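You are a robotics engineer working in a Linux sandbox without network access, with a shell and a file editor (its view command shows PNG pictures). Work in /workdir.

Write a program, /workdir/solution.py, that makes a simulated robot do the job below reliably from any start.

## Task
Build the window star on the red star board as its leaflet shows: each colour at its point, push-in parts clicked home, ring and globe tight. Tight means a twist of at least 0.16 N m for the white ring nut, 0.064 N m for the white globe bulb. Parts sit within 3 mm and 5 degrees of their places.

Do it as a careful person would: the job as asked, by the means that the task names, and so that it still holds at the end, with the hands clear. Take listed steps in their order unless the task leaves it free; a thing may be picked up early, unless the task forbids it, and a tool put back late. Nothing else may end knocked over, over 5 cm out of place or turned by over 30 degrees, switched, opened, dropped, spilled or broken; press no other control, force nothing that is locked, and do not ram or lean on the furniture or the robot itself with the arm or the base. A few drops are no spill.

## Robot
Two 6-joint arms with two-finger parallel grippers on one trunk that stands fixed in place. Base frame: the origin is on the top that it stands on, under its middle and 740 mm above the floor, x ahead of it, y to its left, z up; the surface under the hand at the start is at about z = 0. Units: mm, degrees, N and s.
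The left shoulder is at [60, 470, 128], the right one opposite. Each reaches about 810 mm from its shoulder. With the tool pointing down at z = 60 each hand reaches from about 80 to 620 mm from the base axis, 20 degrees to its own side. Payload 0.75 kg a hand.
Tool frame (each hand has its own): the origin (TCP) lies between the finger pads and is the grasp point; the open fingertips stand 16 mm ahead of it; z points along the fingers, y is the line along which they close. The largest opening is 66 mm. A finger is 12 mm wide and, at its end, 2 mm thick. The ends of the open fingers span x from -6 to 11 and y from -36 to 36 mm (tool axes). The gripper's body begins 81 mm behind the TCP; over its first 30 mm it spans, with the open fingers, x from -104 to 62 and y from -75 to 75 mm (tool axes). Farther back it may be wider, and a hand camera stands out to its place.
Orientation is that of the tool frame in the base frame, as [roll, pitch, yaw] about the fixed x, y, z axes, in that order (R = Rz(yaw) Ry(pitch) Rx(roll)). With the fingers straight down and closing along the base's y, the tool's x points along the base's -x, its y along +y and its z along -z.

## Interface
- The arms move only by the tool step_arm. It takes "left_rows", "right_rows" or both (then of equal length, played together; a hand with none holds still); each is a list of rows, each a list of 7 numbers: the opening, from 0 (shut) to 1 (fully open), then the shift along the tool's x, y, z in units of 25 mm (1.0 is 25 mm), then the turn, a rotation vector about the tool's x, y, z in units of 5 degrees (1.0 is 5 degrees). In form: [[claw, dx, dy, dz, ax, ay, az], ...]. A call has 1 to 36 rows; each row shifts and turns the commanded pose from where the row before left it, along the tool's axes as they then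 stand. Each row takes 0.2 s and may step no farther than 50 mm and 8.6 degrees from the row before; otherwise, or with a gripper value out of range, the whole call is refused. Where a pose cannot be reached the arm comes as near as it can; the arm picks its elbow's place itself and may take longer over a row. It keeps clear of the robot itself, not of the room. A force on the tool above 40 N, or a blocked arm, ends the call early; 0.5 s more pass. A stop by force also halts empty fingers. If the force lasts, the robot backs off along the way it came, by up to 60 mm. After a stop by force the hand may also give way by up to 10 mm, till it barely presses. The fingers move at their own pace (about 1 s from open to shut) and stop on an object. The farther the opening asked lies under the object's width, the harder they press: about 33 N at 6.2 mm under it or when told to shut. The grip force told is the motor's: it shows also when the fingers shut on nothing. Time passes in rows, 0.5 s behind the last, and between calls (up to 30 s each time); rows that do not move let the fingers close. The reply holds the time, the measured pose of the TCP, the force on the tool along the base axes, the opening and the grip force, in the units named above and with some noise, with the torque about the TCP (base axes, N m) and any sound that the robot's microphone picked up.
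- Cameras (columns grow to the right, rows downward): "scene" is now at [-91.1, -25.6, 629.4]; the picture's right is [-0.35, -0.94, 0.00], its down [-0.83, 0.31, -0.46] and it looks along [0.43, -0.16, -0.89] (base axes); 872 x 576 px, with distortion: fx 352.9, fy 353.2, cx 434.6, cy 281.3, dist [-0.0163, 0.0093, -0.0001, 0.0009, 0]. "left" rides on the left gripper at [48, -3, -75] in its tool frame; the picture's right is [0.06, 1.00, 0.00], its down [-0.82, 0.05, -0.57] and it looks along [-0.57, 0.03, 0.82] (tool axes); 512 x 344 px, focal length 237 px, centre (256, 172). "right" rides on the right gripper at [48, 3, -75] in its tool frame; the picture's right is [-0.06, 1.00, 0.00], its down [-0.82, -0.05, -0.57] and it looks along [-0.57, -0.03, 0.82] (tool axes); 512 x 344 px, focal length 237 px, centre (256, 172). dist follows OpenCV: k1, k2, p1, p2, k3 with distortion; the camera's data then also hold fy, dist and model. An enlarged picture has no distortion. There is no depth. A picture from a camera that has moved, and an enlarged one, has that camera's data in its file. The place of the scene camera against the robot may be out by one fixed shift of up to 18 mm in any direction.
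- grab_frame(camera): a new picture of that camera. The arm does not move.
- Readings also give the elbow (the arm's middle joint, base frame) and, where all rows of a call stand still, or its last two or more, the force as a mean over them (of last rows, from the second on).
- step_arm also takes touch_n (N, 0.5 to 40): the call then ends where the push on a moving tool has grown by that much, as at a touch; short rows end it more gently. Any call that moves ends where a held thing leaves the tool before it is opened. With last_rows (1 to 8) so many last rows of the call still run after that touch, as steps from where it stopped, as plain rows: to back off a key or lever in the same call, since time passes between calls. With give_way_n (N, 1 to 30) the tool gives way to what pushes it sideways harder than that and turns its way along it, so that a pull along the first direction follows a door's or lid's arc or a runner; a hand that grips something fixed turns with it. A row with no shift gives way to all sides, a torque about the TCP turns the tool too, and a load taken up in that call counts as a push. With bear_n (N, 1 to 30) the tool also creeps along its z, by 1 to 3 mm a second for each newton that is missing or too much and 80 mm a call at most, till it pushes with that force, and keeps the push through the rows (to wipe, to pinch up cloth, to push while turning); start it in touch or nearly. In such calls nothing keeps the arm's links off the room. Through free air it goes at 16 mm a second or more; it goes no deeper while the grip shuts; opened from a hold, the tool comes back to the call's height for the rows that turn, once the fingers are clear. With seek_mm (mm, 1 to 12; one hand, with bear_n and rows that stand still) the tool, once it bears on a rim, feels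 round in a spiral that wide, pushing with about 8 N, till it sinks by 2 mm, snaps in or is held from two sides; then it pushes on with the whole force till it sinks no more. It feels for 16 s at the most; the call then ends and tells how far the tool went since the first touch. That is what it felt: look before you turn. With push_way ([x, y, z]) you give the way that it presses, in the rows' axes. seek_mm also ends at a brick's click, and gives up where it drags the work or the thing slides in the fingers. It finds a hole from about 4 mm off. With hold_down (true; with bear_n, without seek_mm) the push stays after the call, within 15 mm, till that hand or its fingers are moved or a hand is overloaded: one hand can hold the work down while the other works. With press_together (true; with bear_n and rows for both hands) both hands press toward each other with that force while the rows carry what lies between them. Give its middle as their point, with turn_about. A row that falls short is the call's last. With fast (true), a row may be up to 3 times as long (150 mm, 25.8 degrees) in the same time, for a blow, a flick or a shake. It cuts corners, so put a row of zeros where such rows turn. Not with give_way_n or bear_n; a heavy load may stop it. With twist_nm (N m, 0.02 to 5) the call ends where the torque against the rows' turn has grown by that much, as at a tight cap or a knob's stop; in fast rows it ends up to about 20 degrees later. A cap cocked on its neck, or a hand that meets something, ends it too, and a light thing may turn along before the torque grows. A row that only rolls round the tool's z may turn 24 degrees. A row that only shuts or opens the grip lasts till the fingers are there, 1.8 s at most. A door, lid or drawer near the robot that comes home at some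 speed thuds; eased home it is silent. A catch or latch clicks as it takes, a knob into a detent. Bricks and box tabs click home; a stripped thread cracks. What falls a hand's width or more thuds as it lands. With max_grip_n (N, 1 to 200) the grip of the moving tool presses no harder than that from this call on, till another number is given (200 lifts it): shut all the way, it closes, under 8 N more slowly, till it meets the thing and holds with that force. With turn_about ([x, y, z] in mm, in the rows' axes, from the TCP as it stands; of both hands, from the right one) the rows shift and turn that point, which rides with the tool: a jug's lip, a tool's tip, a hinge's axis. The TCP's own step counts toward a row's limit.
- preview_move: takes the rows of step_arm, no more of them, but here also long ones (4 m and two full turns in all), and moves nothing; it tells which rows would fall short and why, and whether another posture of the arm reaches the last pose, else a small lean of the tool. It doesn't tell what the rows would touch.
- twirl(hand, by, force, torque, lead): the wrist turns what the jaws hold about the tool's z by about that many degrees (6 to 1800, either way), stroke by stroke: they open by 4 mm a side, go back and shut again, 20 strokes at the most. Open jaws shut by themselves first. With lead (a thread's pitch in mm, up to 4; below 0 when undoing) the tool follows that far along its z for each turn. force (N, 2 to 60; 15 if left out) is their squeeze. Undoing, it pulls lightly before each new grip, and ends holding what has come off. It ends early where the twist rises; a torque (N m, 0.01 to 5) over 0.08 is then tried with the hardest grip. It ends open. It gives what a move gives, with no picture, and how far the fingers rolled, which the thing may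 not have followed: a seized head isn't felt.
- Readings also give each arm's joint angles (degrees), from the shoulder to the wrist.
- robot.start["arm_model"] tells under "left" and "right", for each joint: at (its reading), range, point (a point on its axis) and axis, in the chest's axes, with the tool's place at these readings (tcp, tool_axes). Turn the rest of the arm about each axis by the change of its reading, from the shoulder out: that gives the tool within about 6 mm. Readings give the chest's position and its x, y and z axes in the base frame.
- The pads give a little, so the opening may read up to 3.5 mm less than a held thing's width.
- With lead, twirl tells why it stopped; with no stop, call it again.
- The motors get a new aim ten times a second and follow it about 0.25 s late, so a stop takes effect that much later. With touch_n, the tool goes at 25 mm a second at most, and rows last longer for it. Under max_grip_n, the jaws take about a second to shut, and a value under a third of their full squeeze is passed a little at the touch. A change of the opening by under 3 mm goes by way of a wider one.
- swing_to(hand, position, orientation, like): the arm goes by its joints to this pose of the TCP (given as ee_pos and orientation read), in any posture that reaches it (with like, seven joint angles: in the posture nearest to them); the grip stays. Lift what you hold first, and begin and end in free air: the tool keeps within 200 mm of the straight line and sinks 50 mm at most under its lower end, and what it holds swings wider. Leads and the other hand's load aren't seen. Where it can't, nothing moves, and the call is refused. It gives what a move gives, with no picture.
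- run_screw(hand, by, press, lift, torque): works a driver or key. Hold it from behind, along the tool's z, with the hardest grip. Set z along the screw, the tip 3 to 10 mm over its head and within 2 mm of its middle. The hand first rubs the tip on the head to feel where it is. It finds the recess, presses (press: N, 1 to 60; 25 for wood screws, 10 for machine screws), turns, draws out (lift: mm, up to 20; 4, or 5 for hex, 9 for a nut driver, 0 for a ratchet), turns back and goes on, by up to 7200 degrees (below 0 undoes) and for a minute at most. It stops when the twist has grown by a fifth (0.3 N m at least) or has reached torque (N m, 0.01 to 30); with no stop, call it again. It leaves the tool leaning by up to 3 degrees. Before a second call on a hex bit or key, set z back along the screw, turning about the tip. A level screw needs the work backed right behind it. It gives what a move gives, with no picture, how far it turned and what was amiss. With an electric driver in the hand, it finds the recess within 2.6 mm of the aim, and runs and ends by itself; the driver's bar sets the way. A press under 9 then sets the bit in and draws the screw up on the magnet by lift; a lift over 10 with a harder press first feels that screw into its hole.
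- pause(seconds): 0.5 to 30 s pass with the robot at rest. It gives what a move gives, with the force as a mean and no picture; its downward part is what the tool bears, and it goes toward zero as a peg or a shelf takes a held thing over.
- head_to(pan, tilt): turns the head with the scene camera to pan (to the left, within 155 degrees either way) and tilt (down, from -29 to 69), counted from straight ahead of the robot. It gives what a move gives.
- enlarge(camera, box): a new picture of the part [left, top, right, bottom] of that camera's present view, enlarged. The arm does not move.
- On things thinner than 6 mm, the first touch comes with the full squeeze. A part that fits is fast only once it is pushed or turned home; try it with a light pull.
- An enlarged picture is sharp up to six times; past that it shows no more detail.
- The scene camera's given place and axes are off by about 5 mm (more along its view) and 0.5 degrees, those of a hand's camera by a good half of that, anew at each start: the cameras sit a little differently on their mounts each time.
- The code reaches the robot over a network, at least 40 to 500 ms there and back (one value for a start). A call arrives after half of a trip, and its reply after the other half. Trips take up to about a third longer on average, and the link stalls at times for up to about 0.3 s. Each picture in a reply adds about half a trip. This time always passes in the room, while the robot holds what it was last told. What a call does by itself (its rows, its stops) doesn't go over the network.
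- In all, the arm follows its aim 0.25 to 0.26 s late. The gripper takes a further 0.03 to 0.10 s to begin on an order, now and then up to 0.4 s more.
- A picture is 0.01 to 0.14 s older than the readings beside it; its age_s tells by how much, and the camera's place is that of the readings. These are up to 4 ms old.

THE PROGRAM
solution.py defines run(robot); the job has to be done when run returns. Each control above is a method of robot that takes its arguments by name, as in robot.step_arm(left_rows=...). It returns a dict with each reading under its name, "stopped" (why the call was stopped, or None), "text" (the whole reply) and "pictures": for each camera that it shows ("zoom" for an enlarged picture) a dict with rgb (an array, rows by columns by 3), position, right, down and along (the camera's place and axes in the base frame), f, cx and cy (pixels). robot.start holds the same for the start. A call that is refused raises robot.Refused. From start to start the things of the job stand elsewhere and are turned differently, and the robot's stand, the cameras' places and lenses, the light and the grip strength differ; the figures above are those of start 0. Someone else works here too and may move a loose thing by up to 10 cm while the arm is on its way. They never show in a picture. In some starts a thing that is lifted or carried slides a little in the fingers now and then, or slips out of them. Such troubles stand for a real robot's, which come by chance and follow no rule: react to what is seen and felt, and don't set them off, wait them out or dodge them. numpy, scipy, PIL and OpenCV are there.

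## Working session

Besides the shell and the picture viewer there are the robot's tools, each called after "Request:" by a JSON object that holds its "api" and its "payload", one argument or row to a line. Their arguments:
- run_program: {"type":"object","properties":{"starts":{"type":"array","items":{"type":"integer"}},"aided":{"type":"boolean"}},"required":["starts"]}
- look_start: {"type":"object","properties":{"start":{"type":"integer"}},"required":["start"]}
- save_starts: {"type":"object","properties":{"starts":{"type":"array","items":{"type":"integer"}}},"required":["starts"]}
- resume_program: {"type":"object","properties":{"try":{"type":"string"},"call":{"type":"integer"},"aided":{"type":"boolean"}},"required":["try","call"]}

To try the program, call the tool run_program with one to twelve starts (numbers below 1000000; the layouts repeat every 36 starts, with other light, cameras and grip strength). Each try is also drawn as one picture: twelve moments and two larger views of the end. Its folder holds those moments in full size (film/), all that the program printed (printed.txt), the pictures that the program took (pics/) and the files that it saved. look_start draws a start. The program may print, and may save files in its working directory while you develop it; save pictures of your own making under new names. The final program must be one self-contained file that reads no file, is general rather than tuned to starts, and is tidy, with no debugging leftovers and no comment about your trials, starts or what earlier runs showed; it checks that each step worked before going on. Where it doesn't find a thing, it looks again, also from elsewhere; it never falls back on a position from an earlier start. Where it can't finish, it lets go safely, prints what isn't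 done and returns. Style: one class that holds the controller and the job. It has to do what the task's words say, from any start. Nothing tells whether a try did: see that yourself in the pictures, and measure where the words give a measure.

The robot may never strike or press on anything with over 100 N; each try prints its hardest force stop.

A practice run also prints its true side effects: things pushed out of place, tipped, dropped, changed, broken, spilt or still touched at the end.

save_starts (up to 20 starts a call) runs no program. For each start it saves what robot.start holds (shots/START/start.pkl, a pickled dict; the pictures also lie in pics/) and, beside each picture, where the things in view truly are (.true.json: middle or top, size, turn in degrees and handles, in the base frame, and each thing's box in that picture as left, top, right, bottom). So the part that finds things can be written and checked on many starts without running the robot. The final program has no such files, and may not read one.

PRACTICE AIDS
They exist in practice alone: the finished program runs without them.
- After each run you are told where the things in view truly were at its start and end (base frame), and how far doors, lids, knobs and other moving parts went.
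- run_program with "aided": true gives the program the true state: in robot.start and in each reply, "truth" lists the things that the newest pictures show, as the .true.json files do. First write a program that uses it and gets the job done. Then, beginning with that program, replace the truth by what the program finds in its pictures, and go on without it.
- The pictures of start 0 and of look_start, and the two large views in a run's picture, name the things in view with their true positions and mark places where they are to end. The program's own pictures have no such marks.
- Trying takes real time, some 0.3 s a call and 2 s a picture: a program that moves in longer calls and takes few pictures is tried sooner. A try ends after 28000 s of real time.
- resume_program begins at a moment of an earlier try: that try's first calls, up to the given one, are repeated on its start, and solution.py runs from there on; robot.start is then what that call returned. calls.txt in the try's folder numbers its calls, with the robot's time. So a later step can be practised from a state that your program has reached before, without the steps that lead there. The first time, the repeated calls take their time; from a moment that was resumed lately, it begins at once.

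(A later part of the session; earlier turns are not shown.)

```bash
cd /workdir; ls; wc -l src/*.py exp/devtail.py; cat mk.sh; cat src/a_head.py
```

```text
data
dev.py
exp
mk.sh
pics
runs
shots
solution.py
src
star.py
start0
tmp
  225 src/a_head.py
  114 src/b_shapes.py
  137 src/c_kit.py
  191 src/d_fit.py
  224 src/f_plan.py
  170 src/fb_find.py
  265 src/g_control.py
  142 src/h_job.py
   44 exp/devtail.py
 1512 total
#!/bin/bash
cd /workdir; cat src/*.py exp/devtail.py > star.py; if [ -n "$1" ]; then cat star.py "$@" > solution.py; fi
"""Builds the window star on the red star board.

The head camera finds the board and the parts. Each arm is then calibrated against the board with
its hand camera. Every part is looked at before it is gripped, measured in the fingers, set on its
place and looked at again. Lengths are in mm, angles in degrees, poses are 4 x 4 matrices.
"""
import functools
import itertools
import math

import cv2
import numpy as np
from scipy.ndimage import gaussian_filter1d

cv2.setNumThreads(1)

X, Y, Z = np.eye(3)

# ---------------------------------------------------------------- poses


def unit(vector):
    vector = np.asarray(vector, float)
    return vector / (np.linalg.norm(vector, axis=-1, keepdims=True) + 1e-12)


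def turn(vector):
    """The rotation matrix of a rotation vector."""
    return cv2.Rodrigues(np.radians(np.asarray(vector, float)))[0]


def turn_of(rotation):
    """The rotation vector of a rotation matrix."""
    return np.degrees(cv2.Rodrigues(np.ascontiguousarray(rotation[:3, :3]))[0].ravel())


def pose_of(position=(0, 0, 0), rotation=np.eye(3)):
    pose = np.eye(4)
    pose[:3, :3], pose[:3, 3] = rotation, position
    return pose


def inverse(pose):
    return pose_of(-pose[:3, :3].T @ pose[:3, 3], pose[:3, :3].T)


def carry(pose, points):
    return np.asarray(points, float) @ pose[:3, :3].T + pose[:3, 3]


def shifted(pose, shift):
    return pose_of(pose[:3, 3] + shift, pose[:3, :3])


def moved(pose, step):
    """The pose shifted by step[:3] and turned about its own origin by step[3:], in outer axes."""
    return pose_of(pose[:3, 3] + step[:3], turn(step[3:]) @ pose[:3, :3])


def step_between(start, end):
    return np.r_[end[:3, 3] - start[:3, 3], turn_of(end[:3, :3] @ start[:3, :3].T)]


def angle_between(first, second):
    return math.degrees(math.acos(np.clip(unit(first) @ unit(second), -1, 1)))


def lean(first, second):
    """The smallest rotation that takes one direction to another."""
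    axis = np.cross(first, second)
    if np.linalg.norm(axis) < 1e-9:
        axis = np.cross(first, X if abs(first[0]) < 0.9 else Y)
    return turn(unit(axis) * angle_between(first, second))


def axis_pose(centre, axis):
    """A pose with its z along this axis and its y level."""
    return pose_of(centre, turn(Z * bearing(axis)) @ turn(Y * angle_between(Z, axis)))


def heading(degrees):
    return np.array([math.cos(math.radians(degrees)), math.sin(math.radians(degrees)), 0.0])


def bearing(vector):
    return math.degrees(math.atan2(vector[1], vector[0]))


def wrapped(degrees, period=360):
    return (degrees + period / 2) % period - period / 2


# ---------------------------------------------------------------- arms

SIDE = {"right": 1, "left": -1}
DOWN = np.diag([-1.0, 1.0, -1.0])
FULL_OPENING = 66.0
CAMERA_MOUNT = np.array([47.6, 2.8, -75.5])
# The fingers touch at their tips first. Gripped there at this tilt, a part's axis points at the camera.
PINCH = np.array([3.7, 0.0, 13.0])
CAMERA_TILT = -26.0
# A joint rests short of its aim by its slack, give or take its friction.
USUAL_SLACK = np.array([0.0, -0.7, 0.2, 0.2, -0.4, 0.0])
FRICTION = np.array([0.17, 0.7, 0.38, 0.0, 0.0, 0.1])
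# N m for each degree that a joint stands off its aim.
STIFFNESS = np.array([0.75, 3.0, 3.0, 0.18, 0.65, 0.18])
# Six joint offsets, three sags, the shift of the arm's base, the shift and the turn of its camera.
ERROR_DOUBT = np.array([1, 0.4, 0.4, 2, 2, 3, 0.5, 0.5, 0.5, 12, 12, 3, 3, 3, 3, 0.3, 0.3, 0.3])


def arm_geometry(start, hand):
    """Link lengths and joint ranges, taken from the robot's own model."""
    model = start["arm_model"][hand]
    points = np.array(model["point"]) + np.round(start["chest position"])
    shoulder, elbow, wrist = points[1], points[3], points[5]
    outward = heading(SIDE[hand] * model["at"][0])
    upper = elbow - shoulder
    return {
        "side": SIDE[hand],
        "shoulder": shoulder,
        "upper": np.linalg.norm(upper),
        "crook": math.degrees(math.atan2(upper @ outward, upper[2])) - model["at"][1],
        "fore": np.linalg.norm(wrist - elbow),
        "hand": np.linalg.norm(np.array(model["tcp"]) - model["point"][5]),
        "range": np.delete(np.array(model["range"]), 2, axis=0),
    }


def forward(arm, joints):
    """The tool's pose at these joint angles."""
    waist = turn(Z * arm["side"] * joints[0])
    elbow = arm["shoulder"] + waist @ turn(Y * (joints[1] + arm["crook"])) @ Z * arm["upper"]
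    fore = waist @ turn(Y * (joints[1] + joints[2]))
    tool = fore @ turn(Z * arm["side"] * joints[3]) @ turn(Y * joints[4]) @ turn(Z * arm["side"] * joints[5])
    return pose_of(elbow + fore[:, 2] * arm["fore"] + tool[:, 2] * arm["hand"], tool)


def backward(arm, tool):
    """The joint angles, elbow up, for a pose of the tool; None beyond the arm's length."""
    wrist = tool[:3, 3] - tool[:3, 2] * arm["hand"] - arm["shoulder"]
    out, upper, fore = math.hypot(wrist[0], wrist[1]), arm["upper"], arm["fore"]
    cosine = (out ** 2 + wrist[2] ** 2 - upper ** 2 - fore ** 2) / (2 * upper * fore)
    if abs(cosine) >= 1:
        return None
    bend = math.acos(cosine)
    rise = math.atan2(out, wrist[2]) - math.atan2(fore * math.sin(bend), upper + fore * cosine)
    waist = bearing(wrist)
    rest = (turn(Z * waist) @ turn(Y * math.degrees(rise + bend))).T @ tool[:3, :3]
    return np.array([
        arm["side"] * waist,
        math.degrees(rise) - arm["crook"],
        math.degrees(bend) + arm["crook"],
        arm["side"] * bearing(rest[:, 2]),
        math.degrees(math.acos(np.clip(rest[2, 2], -1, 1))),
        arm["side"] * math.degrees(math.atan2(rest[2, 1], -rest[2, 0])),
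    ])


def new_arm(start, hand):
    """An arm with its calibration (`errors`), its last reading and the pose that it was last told (`aim`)."""
    arm, read = arm_geometry(start, hand), read_pose(start, hand)
    camera = picture_pose(start["pictures"][hand])
    mount = pose_of(CAMERA_MOUNT * [1, SIDE[hand], 1], read[:3, :3].T @ camera[:3, :3])
    arm.update(read=read, mount=mount, camera_shift=(camera - read @ mount)[:3, 3], errors=np.zeros(len(ERROR_DOUBT)),
               picture=start["pictures"][hand], sightings=[], drags=[], slack=USUAL_SLACK.copy(), lead=np.zeros(6), opening=FULL_OPENING, part=None, held=None)
    arm["aim"] = forward(arm, backward(arm, read) + USUAL_SLACK)
    return arm


def read_pose(reading, hand):
    roll, pitch, yaw = reading[f"{hand}_orientation"]
    return pose_of(reading[f"{hand}_ee_pos"], turn(Z * yaw) @ turn(Y * pitch) @ turn(X * roll))


def joint_errors(joints, errors):
    """What the joints truly stand beyond their readings: fixed offsets and sag under the arm's weight."""
    upper, fore, hand = np.sin(np.radians([joints[1], joints[1] + joints[2], joints[1] + joints[2] + joints[4]]))
    return errors[:6] + [0, errors[6] * upper, errors[7] * (fore - 1), 0, errors[8] * hand, 0]


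def tool_at(arm, joints, errors=None):
    """Where the tool truly is when the joints read so."""
    errors = arm["errors"] if errors is None else errors
    return shifted(forward(arm, joints + joint_errors(joints, errors)), errors[9:12])


def joints_for(arm, tool):
    """What the joints read when the tool truly is there; None out of reach."""
    joints = backward(arm, shifted(tool, -arm["errors"][9:12]))
    if joints is None:
        return None
    return joints - joint_errors(joints - arm["errors"][:6], arm["errors"])


def give(arm, joints):
    """How far each joint is aimed ahead for one newton of push straight down."""
    height = forward(arm, joints)[2, 3]
    drops = np.array([height - forward(arm, joints + step)[2, 3] for step in 0.1 * np.eye(6)])
    return np.degrees(drops * 10) / 1000 / STIFFNESS


def true_mount(arm, errors=None):
    return moved(arm["mount"], (arm["errors"] if errors is None else errors)[12:])


def calibrate(arm, board):
    """Fits the arm's errors to all that its camera has seen of the board and of its own fingers."""
    def miss(sighting, errors):
        seen = true_mount(arm, errors) @ sighting["seen"]
        if sighting["joints"] is None:
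            return step_between(np.eye(4), seen)
        return step_between(board, tool_at(arm, sighting["joints"], errors) @ seen)

    errors = arm["errors"]
    stiffness, pull = np.diag(ERROR_DOUBT ** -2), -errors * ERROR_DOUBT ** -2
    for sighting in arm["sightings"]:
        now = miss(sighting, errors)
        if "jacobian" not in sighting or len(arm["sightings"]) < 12:
            sighting["jacobian"] = np.array([(miss(sighting, errors + step) - now) * 10
                                             for step in 0.1 * np.eye(len(errors))]).T
        weighted = sighting["jacobian"].T @ sighting["weight"]
        stiffness, pull = stiffness + weighted @ sighting["jacobian"], pull - weighted @ now
    arm["errors"] = errors + np.linalg.solve(stiffness, pull)
```

```bash
cd /workdir; cat src/b_shapes.py src/c_kit.py
```

```text
# ---------------------------------------------------------------- shapes


def lathe(profile, paint, centre, grooves=(), spacing=2.0):
    """A solid of revolution about z.

    profile runs anticlockwise round its cross-section as (radius, height); paint lists
    (up to this height, colour), grooves the (radius, height) of lines round it. The shape's
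    origin lies at the height `centre`.
    """
    corners = np.array(profile, float) - [0, centre]
    sides = np.roll(corners, -1, axis=0) - corners
    normals = unit(np.c_[sides[:, 1], -sides[:, 0]])
    flanks, rims, bends = [], [], []
    for index, (corner, side, normal) in enumerate(zip(corners, sides, normals)):
        count = max(1, round(np.linalg.norm(side) / spacing))
        if abs(normal[0]) > 0.05 and corner[0] + side[0] / 2 > 0:
            flanks += [[*(corner + side * (k + 0.5) / count), *normal] for k in range(count)]
        if corner[0] > 1:
            count = int(np.clip(math.tau * corner[0] / spacing, 16, 48))
            (rims if normal @ normals[index - 1] < 0.8 else bends).extend(
                [*corner, *unit(normal + normals[index - 1]), math.tau * k / count, *normal, *normals[index - 1]]
                for k in range(count))
    rims += [[radius, height - centre, 1, 0, math.tau * k / 16, 1, 0, 1, 0] for radius, height in grooves for k in range(16)]
    section = np.zeros((640, 320), np.uint8)
    both_halves = [np.round((corners * [way, 1] + [32, 64]) * 5).astype(np.int32) for way in (1, -1)]
    for half in both_halves:
        cv2.fillPoly(section, [half], 1)
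    low, high, balls = corners[:, 1].min(), corners[:, 1].max(), []
    levels = np.linspace(low, high, math.ceil((high - low) / 8) + 1)
    for bottom, top in zip(levels, levels[1:]):
        slab = section[round((bottom + 64.3) * 5):round((top + 63.7) * 5)]
        radius, middle = np.flatnonzero(slab.any(axis=0))[-1] / 5 - 32, (bottom + top) / 2
        count = 1 if radius < 5 else math.ceil(radius)
        balls += [(*(heading(360 * k / count) * max(radius - 4.5, 0) + Z * middle), min(radius + 0.5, 5.2))
                  for k in range(count)]
    return {
        "balls": np.array(balls),
        "hull": np.array([heading(angle) * radius + Z * height for angle in range(0, 360, 30)
                          for radius, height in cv2.convexHull(corners.astype(np.float32))[:, 0]]),
        "flanks": np.array(flanks),
        "rims": np.array(rims)[:, :5],
        "bends": np.reshape(bends, (-1, 9)),
        "section": cv2.erode(section, np.ones((3, 3)))[:, 160:].astype(bool),
        "paint": [(top - centre, colour) for top, colour in paint],
        "low": low,
        "high": high,
        "radius": corners[:, 0].max(),
    }


def lathe_outline(shape, eye):
    """The edges of a solid of revolution that an eye sees: points, tangents, normals, colours."""
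    radius, height, out, up = shape["flanks"].T
    cosine = (out * radius - up * (eye[2] - height)) / (out * max(math.hypot(eye[0], eye[1]), 1e-6))
    grazed = np.abs(cosine) < 0.98
    flanks, spread = shape["flanks"][grazed], np.arccos(cosine[grazed])
    towards = math.atan2(eye[1], eye[0])
    bends = shape["bends"]
    sight = np.c_[eye[0] * np.cos(bends[:, 4]) + eye[1] * np.sin(bends[:, 4]) - bends[:, 0], eye[2] - bends[:, 1]]
    bends = bends[(sight * bends[:, 5:7]).sum(axis=1) * (sight * bends[:, 7:]).sum(axis=1) < 0, :5]
    radius, height, out, up, angle = np.r_[np.c_[flanks, towards + spread], np.c_[flanks, towards - spread],
                                           shape["rims"], bends].T
    radial = np.c_[np.cos(angle), np.sin(angle), 0 * angle]
    points = radial * radius[:, None] + Z * height[:, None]
    normals = radial * out[:, None] + Z * up[:, None]
    rays = unit(eye - points)
    tangents = np.cross(Z, radial)
    tangents[:2 * len(flanks)] = np.cross(normals, rays)[:2 * len(flanks)]
    steps = np.r_[0.6:6:0.6, 6:60:1.5]
    probes = (points + 0.25 * normals)[:, None] + rays[:, None] * np.r_[steps, -steps][None, :, None]
    solid = shape["section"][np.clip((probes[..., 2] + 64) * 5 + 0.5, 0, 639).astype(int),
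                             np.clip(np.hypot(probes[..., 0], probes[..., 1]) * 5 + 0.5, 0, 159).astype(int)]
    seen = ~solid[:, :len(steps)].any(axis=1)
    tops, names = zip(*shape["paint"])
    colours = np.array(names, "U8")[np.minimum(np.searchsorted(tops, height), len(tops) - 1)]
    colours[solid[:, len(steps):].any(axis=1)] = "inner"
    return points[seen], tangents[seen], normals[seen], colours[seen]


def border(corners, height, colour, spacing, margin=5.0):
    """Edge samples round a level polygon whose corners run anticlockwise."""
    corners = np.c_[np.array(corners, float)[:, :2], np.full(len(corners), height)]
    samples = []
    for start, end in zip(corners, np.roll(corners, -1, axis=0)):
        length, along = np.linalg.norm(end - start), unit(end - start)
        for distance in np.linspace(margin, length - margin, max(2, int(length / spacing))):
            samples.append((start + along * distance, along, np.cross(along, Z), colour))
    return samples


def ring(centre, radius, colour, count, outward=1):
    """Edge samples round a level circle; the colour lies against the outward direction."""
    rays = [heading(360 * k / count) for k in range(count)]
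    return [(centre + ray * radius, np.cross(Z, ray), ray * outward, colour) for ray in rays]


def drawing(samples):
    """A shape given by fixed edge samples."""
    return {"edges": tuple(np.array(column) for column in zip(*samples))}


def outline(shape, eye):
    return shape["edges"] if "edges" in shape else lathe_outline(shape, eye)


def star_corners(outer, inner):
    return [heading(36 * k) * (inner if k % 2 else outer) for k in range(10)]


def box_corners(left, right, near, far):
    return [(near, right), (far, right), (far, left), (near, left)]


# ---------------------------------------------------------------- the kit
# The board's frame has its origin on the table under the centre pin and its x towards the hanger.

MAT_TOP = 11.0
BOARD_TOP = 23.0
MAT = box_corners(430, -450, -135.5, 161)
PINS = [heading(72 * k) * 72 for k in range(5)]
BOARD = drawing(border(star_corners(125, 62), BOARD_TOP, "board", 4))
BOARD_AND_MAT = drawing(border(star_corners(125, 62), BOARD_TOP, "board", 4) + border(MAT, MAT_TOP, "mat", 12))
TILTS = (0, 180, *(way * tilt for tilt in (15, 25, 35, 45, 55, 70, 90, 110, 125, 135, 145, 165) for way in (1, -1)))
BULB_COLOURS = ("yellow", "red", "blue", "orange", "purple")


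def arc(radius, height, first, last, count):
    return [(radius * math.cos(a), height + radius * math.sin(a)) for a in np.radians(np.linspace(first, last, count))]


def gold_star():
    """Its origin lies in the middle of its underside."""
    edges = border(star_corners(118, 58), 3, "gold", 4) + ring(Z * 16, 15, "any", 24, -1)
    for pin in PINS:
        edges += ring(pin + Z * 3, 9, "any", 12, -1)
    plate = [(*(point * share - Z * 1.5), 2.5) for point, *_ in border(star_corners(115, 56), 3, "gold", 12, 0)
             for share in ([1, 1, 1], [0.6, 0.6, 1])]
    collar = [(*(heading(30 * k) * 15 + Z * 10), 6.5) for k in range(12)]
    return {**drawing(edges), "balls": np.array(plate + collar), "hull": np.array(star_corners(60, 50)),
            "low": 0.0, "high": 16.0, "radius": 118.0}


SHAPES = {
    "star": gold_star(),
    "sleeve": lathe([(5.2, 0), (11, 0), (11, 14), (8, 14), (8, 38.7), (6.7, 40), (5.2, 40), (4.1, 38.9), (4.1, 26),
                     (0, 26), (0, 13), (4.1, 13), (4.1, 1.1)], [(40, "green")], 20),
    "holder": lathe([(7.9, 0), (18.9, 0), (18.9, 14), (13.9, 14), (13.9, 48.5), (12.5, 50), (7.9, 50), (6.7, 48.8),
                     (6.7, 31), (0, 31), (0, 15), (6.7, 15), (6.7, 1.2)], [(50, "white")], 25),
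    "nut": lathe([(14.4, 0), (22, 0), (22, 12), (14.4, 12)], [(12, "white")], 6),
    "globe": lathe([(0, 0), (4.3, 0), (6, 1.6), (6, 17), (7.2, 20), *arc(20, 40, -60, 90, 21)],
                   [(20.5, "any"), (60, "white")], 30, [(6, height) for height in (4, 6.7, 9.4, 12.1, 14.8)]),
    "cup": lathe([(8.7, 0), (16, 0), (18.4, 3.5), (18.4, 14), (17, 14), (17, 4), (8.7, 1.2)], [(14, "any")], 7),
    "fuse": lathe([(0, 0), (3.2, 0), (3.2, 6), (2.9, 6), (2.9, 26), (3.2, 26), (3.2, 32), (0, 32)], [(32, "any")], 16),
    **{colour: lathe([(0, 0), (3.3, 0), (3.3, 12), (7, 12), (7, 22), (6, 22), (8.2, 26), (9.3, 30), (9.4, 34),
                      (8.8, 39), (7.2, 44), (4.9, 49), (2, 53.3), (0, 54)], [(22.5, "green"), (54, colour)], 27)
       for colour in BULB_COLOURS},
}


def holding(width, opening, height, pinch=PINCH, blind=0, tilts=TILTS):
    """How a part is held: its width between the fingers, their opening before that, the height on the
    part and the point on the tool where they pinch, and how near to its axis the camera must not look."""
    return {"width": width, "opening": opening, "height": height, "pinch": np.array(pinch, float), "blind": blind,
            "tilts": tilts}


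HOLDS = {
    "fuse": holding(6.4, 22, 0, tilts=(90, -90)),
    "holder": holding(28, 44, -6.5, blind=20),
    "sleeve": holding(16, 32, -1.5, blind=20),
    "star": holding(42, 58, 10),
    "nut": holding(44, 60, -1, (1, 0, 13)),
    "cup": holding(37, 52, 1),
    "globe": holding(40, 56, 10, (1, 0, 10), blind=40),
    **{colour: holding(14, 34, -9.5, blind=35) for colour in BULB_COLOURS},
}


def mouth(*rings):
    """The top of a sleeve or of the holder, as circles of (radius, depth)."""
    return drawing([edge for radius, depth in rings for edge in ring(-Z * depth, radius, "any", 28)])


def step(kind, poses, entry, force, socket=None, twist=None):
    """A place on the board: the part's poses there, how far it slides in, the push that this may take,
    the mouth that it goes into or over with its position, and the twist that makes it tight."""
    return {"kind": kind, "poses": poses, "entry": entry, "force": force, "socket": socket, "twist": twist}


SLEEVE_MOUTHS = [(mouth((6.7, 0), (5.2, 0), (4.1, 1.1)), pin + Z * 63) for pin in PINS]
HOLDER_MOUTH = (mouth((12.5, 0), (7.9, 0), (6.7, 1.2)), Z * 73)
LIGHT, FIRM = 5, 30
STEPS = [
    step("fuse", [axis_pose((-40, 0, 29.5), Y * way) for way in (1, -1)], 5, FIRM),
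    step("holder", [pose_of(Z * 48)], 14, FIRM),
    *[step("sleeve", [pose_of(pin + Z * 43)], 12, FIRM) for pin in PINS],
    step("star", [pose_of(Z * 37)], 36, LIGHT),
    step("nut", [pose_of(Z * 66)], 13, LIGHT, HOLDER_MOUTH, 0.16),
    *[step("cup", [pose_of(pin + Z * 48)], 22, LIGHT, socket) for pin, socket in zip(PINS, SLEEVE_MOUTHS)],
    *[step(colour, [pose_of(pin + Z * 78)], 12, FIRM, socket)
      for colour, pin, socket in zip(BULB_COLOURS, PINS, SLEEVE_MOUTHS)],
    step("globe", [pose_of(Z * 94)], 9, LIGHT, HOLDER_MOUTH, 0.064),
]


def ramp(value, zero, one):
    return np.clip((value - zero) / (one - zero), 0, 1)


def colour_map(view, colour):
    """How much each pixel looks like a colour, from 0 to 1."""
    maps = view["maps"]
    if "chroma" not in maps:
        logs = np.log(cv2.GaussianBlur(view["rgb"], (0, 0), 0.8) + 4)
        maps["chroma"] = logs[..., 0] - logs[..., 1], logs[..., 2] - logs[..., 1], np.exp(logs.max(axis=2))
    if colour not in maps:
        red, blue, light = maps["chroma"]
        maps[colour] = {
            "mat": lambda: ramp(blue - red, 0.02, 0.22) * ramp(abs(red + blue + 0.07), 0.3, 0.15) * ramp(light, 35, 80),
            "board": lambda: ramp(red + blue, 0.02, 0.25) * ramp(blue, 0.3, 0.15) * ramp(light, 30, 110),
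            "gold": lambda: ramp(blue + 1.3 * red, -0.3, -0.6) * ramp(red, 0.05, 0.15) * ramp(light, 25, 70),
            "green": lambda: ramp(red + 0.5 * blue, -0.17, -0.35) * ramp(red, 0.22, 0.1) * ramp(blue, 0.12, 0.0),
            "white": lambda: ramp(red - blue, -0.12, 0.05) * ramp(red - blue, 0.75, 0.5) * ramp(light, 50, 75)
            * ramp(red + blue, 0.2, 0.08),
            "yellow": lambda: ramp(blue + 1.3 * red, -0.4, -0.9) * ramp(red, 0.1, 0.18) * ramp(red, 0.58, 0.48),
            "orange": lambda: ramp(red, 0.52, 0.68) * ramp(red, 1.2, 1.0) * ramp(blue, -0.5, -0.9),
            "red": lambda: ramp(red, 0.85, 1.2) * ramp(blue, -1.3, -1.0) * ramp(blue, 0.45, 0.25),
            "blue": lambda: ramp(blue, 0.22, 0.45) * ramp(red, 0.2, 0.0),
            "glint": lambda: glints(view),
            "purple": lambda: ramp(blue, 0.15, 0.4) * ramp(red, 0.05, 0.3),
        }[colour]().astype(np.float32)
    return maps[colour]


def glints(view):
    """Spots of a few mm that are paler than what lies round them, as on metal and glass."""
    pale = np.log(cv2.GaussianBlur(view["rgb"], (0, 0), 0.7).min(axis=2) + 12)
    size = round(9 * view["f"] / np.linalg.norm(on_level(view, view["centre"], 20) - view["pose"][:3, 3]))
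    return ramp(cv2.morphologyEx(pale, cv2.MORPH_TOPHAT, np.ones((max(size, 3),) * 2)), 0.15, 0.55)


def white_balance(rgb):
    """The channel gains that give the mat its usual colour; None where too little of it shows."""
    red, green, blue = cv2.split(cv2.GaussianBlur(rgb, (0, 0), 1).astype(np.float32) + 4)
    mat = (blue > 1.15 * red) & (green > 1.05 * red) & (blue > green) & (blue < 1.45 * green) & (green > 40)
    if mat.sum() < 3000:
        return None
    return np.array([78, 96, 109]) / np.median(rgb[mat], axis=0)
```

```bash
cd /workdir; cat src/d_fit.py; ls src
```

```text
# ---------------------------------------------------------------- pictures


def picture_pose(picture):
    axes = np.array([picture["right"], picture["down"], picture["along"]], float).T
    left, _, right = np.linalg.svd(axes)
    return pose_of(picture["position"], left @ right)


def make_view(picture, pose, balance=np.ones(3)):
    """A picture with its camera's pose; `cover` marks the pixels that the fingers take up."""
    return {
        "rgb": picture["rgb"].astype(np.float32) * np.asarray(balance, np.float32),
        "pose": pose,
        "f": picture["f"],
        "centre": np.array([picture["cx"], picture["cy"]]) - 0.5,
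        "maps": {},
        "cover": None,
    }


def project(view, points):
    seen = (np.asarray(points, float) - view["pose"][:3, 3]) @ view["pose"][:3, :3]
    return seen[..., :2] / np.maximum(seen[..., 2:], 1.0) * view["f"] + view["centre"]


def rays_of(view, pixels):
    flat = (np.asarray(pixels, float) - view["centre"]) / view["f"]
    return unit(np.concatenate([flat, np.ones_like(flat[..., :1])], axis=-1) @ view["pose"][:3, :3].T)


def on_level(view, pixels, height):
    rays, eye = rays_of(view, pixels), view["pose"][:3, 3]
    return eye + rays * (height - eye[2]) / np.minimum(rays[..., 2:], -1e-3)


def in_picture(view, pixels, margin=3):
    rows, columns = view["rgb"].shape[:2]
    return (pixels >= margin).all(axis=-1) & (pixels <= [columns - 1 - margin, rows - 1 - margin]).all(axis=-1)


def sample(image, pixels):
    """The image's values at a row or a grid of pixels."""
    grid = np.asarray(pixels, np.float32)
    values = cv2.remap(image, grid if grid.ndim == 3 else grid[None], None, cv2.INTER_LINEAR,
                       borderMode=cv2.BORDER_REPLICATE)
    return values if grid.ndim == 3 else values[0]


def across_edges(view, points, tangents, normals):
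    """The directions in the picture that cross these edges outwards."""
    pixels = project(view, points)
    across = unit(project(view, points + 0.1 * tangents) - pixels)[:, ::-1] * [-1, 1]
    across[((project(view, points + 0.1 * normals) - pixels) * across).sum(axis=1) < 0] *= -1
    return across


def find_edges(view, shape, pose, spread, by_colour):
    """Searches across the shape's outline for edges, about three spreads (mm) to either side."""
    eye = view["pose"][:3, 3]
    points, tangents, normals, colours = outline(shape, carry(inverse(pose), eye))
    points, tangents, normals = carry(pose, points), tangents @ pose[:3, :3].T, normals @ pose[:3, :3].T
    keep = in_picture(view, project(view, points)) & ((points - eye) @ view["pose"][:3, 2] > 20)
    if view["cover"] is not None and keep.any():
        keep &= sample(view["cover"], project(view, points)) == 0
    if keep.sum() < 3:
        return None
    points, tangents, normals, colours = points[keep], tangents[keep], normals[keep], colours[keep]
    pixels = project(view, points)
    across = across_edges(view, points, tangents, normals)
    along = across[:, ::-1] * [1, -1]

    seen = (points - eye) @ view["pose"][:3, :3]
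    scale = view["f"] / seen[:, 2]
    gain = np.c_[across, -(across * seen[:, :2]).sum(axis=1) / seen[:, 2]] @ view["pose"][:3, :3].T * scale[:, None]
    jacobian = np.c_[gain, np.radians(np.cross(points - pose[:3, 3], gain))]

    width = max(spread * np.median(scale), 1.0)
    offsets = np.linspace(-1, 1, 41) * (3 * width + 4)
    pitch = offsets[1] - offsets[0]
    grid = pixels[:, None] + across[:, None] * offsets[None, :, None]
    blur = max(0.8 / pitch, 0.8)
    strip = sum(sample(view["rgb"], grid + along[:, None] * shift) for shift in (-1.2, 0, 1.2)) / 3
    slope = gaussian_filter1d(strip, blur, axis=1, order=1) * blur
    strength = np.linalg.norm(slope, axis=2) / (12 + 0.15 * strip.mean(axis=(1, 2)))[:, None]
    for colour in set(colours) - {"inner", "any"}:
        chosen = colours == colour
        shade = sample(colour_map(view, colour), grid[chosen])
        if by_colour:
            strength[chosen] = -5 * blur * gaussian_filter1d(shade, blur, axis=1, order=1)
        else:
            drop = -2.5 * 3 * blur * gaussian_filter1d(shade, 3 * blur, axis=1, order=1)
            strength[chosen] *= np.clip(0.3 + 2 * drop, 0.3, 1)
    strength = np.maximum(strength - 0.06, 0) * in_picture(view, grid, 1)
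    if view["cover"] is not None:
        strength *= cv2.dilate(sample(view["cover"], grid), np.ones((1, 5))) == 0

    before, peak, after = strength[:, :-2], strength[:, 1:-1], strength[:, 2:]
    is_peak = (peak > before) & (peak >= after)
    places = offsets[1:-1] + pitch * 0.5 * (before - after) / np.minimum(before - 2 * peak + after, -1e-6) * is_peak
    power = peak ** 2 * is_peak
    quality = power / (power + 0.02 + 0.25 * power.max(axis=1, keepdims=True))
    return {"jacobian": jacobian, "places": places, "quality": quality, "width": width, "colours": colours,
            "pixels": pixels, "across": across, "scale": scale, "total": len(keep)}


def fit(views, shape, pose, doubt, spreads, prior=None):
    """Moves a shape until its outline lies on the edges in the views.

    doubt holds the standard deviations of the prior pose (shift, turn), spreads the falling
    search widths in mm. The result holds the pose, its information matrix, and the share and
    number of outline points that found an edge.
    """
    prior = pose if prior is None else prior
    stiffness = np.diag(np.asarray(doubt, float) ** -2) if np.ndim(doubt) == 1 else doubt
    for stage, spread in enumerate(spreads):
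        found = [find_edges(view, shape, pose, spread, stage < len(spreads) - 2) for view in views]
        found = [edges for edges in found if edges is not None]
        if not found:
            return {"pose": pose, "information": np.zeros((6, 6)), "share": 0.0, "count": 0.0}
        step = np.zeros(6)
        for narrowing in (1.0, 0.8, 0.6, 0.5):
            information, pull, matched = np.zeros((6, 6)), -stiffness @ step_between(prior, pose), []
            for edges in found:
                jacobian, width = edges["jacobian"], max(edges["width"] * narrowing, 0.7)
                misses = edges["places"] - (jacobian @ step)[:, None]
                weights = edges["quality"] / (1 + 0.5 * (misses / width) ** 2) ** 2
                best = np.arange(len(weights)), weights.argmax(axis=1)
                weight = weights[best] / width ** 2
                information += jacobian.T @ (jacobian * weight[:, None])
                pull += jacobian.T @ (weight * edges["places"][best])
                matched.append(np.minimum(weights[best] / 0.6, 1))
            step = np.linalg.solve(information + stiffness, pull)
        pose = moved(pose, step)
    matched = np.concatenate(matched)
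    return {"pose": pose, "information": information, "share": matched.mean(), "count": matched.sum(),
            "matched": matched, "edges": found[0]}


def weight_of(found, floor):
    """How much a fit counts: its information, but no surer than the standard deviations in floor."""
    covariance = 4 * np.linalg.inv(found["information"] + 1e-6 * np.eye(6)) + np.diag(np.square(floor))
    return np.linalg.inv(covariance)


def blobs(mask, smallest):
    """The pixels of each patch of a mask, the largest first."""
    count, labels, stats, _ = cv2.connectedComponentsWithStats(mask.astype(np.uint8))
    patches = []
    for label in sorted(range(1, count), key=lambda label: -stats[label, cv2.CC_STAT_AREA]):
        left, top, width, height, area = stats[label]
        if area >= smallest:
            patches.append(np.argwhere(labels[top:top + height, left:left + width] == label)[:, ::-1] + [left, top])
    return patches


def finger_corners(opening):
    """The outline of each finger as the hand's camera sees it, in the tool's frame."""
    corners = np.array([(-32.5, 8.7, -70), (-1.2, 0, 15.8), (8.6, 0, 15.8), (8.6, 2, 15.8), (15.9, 18.2, -21),
                        (15.9, 120, -21), (-32.5, 120, -70)])
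    return [(corners + Y * opening / 2) * [1, side, 1] for side in (1, -1)]


def finger_drawing(opening):
    return drawing([(start + (end - start) * share, unit(end - start), X + Y, "any")
                    for corners in finger_corners(opening)
                    for start, end in (corners[[1, 0]], corners[[1, 2]], corners[[3, 4]])
                    for share in np.linspace(0.15, 0.7, 10)])


def finger_cover(view, tool, opening):
    cover = np.zeros(view["rgb"].shape[:2], np.uint8)
    for corners in finger_corners(opening):
        pixels = np.round(project(view, carry(tool, corners))).astype(np.int32)
        cv2.fillPoly(cover, [pixels], 255)
        cv2.polylines(cover, [pixels], True, 255, round(view["f"] / 35))
    return cover


def cover_up(view, shape, pose):
    """Leaves out of later fits all that a thing hides."""
    points = outline(shape, carry(inverse(pose), view["pose"][:3, 3]))[0]
    hull = cv2.convexHull(np.round(project(view, carry(pose, points))).astype(np.int32))
    cv2.fillPoly(view["cover"], [hull], 255)


def spreads_for(kind):
    """The search widths for fitting a part from close by; fluted rims are matched loosely."""
    return [3, 2, 1.2, 0.8, 0.8] if kind in ("nut", "cup") else [3, 2, 1, 0.5, 0.35]


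a_head.py
b_shapes.py
c_kit.py
d_fit.py
f_plan.py
fb_find.py
g_control.py
h_job.py
```

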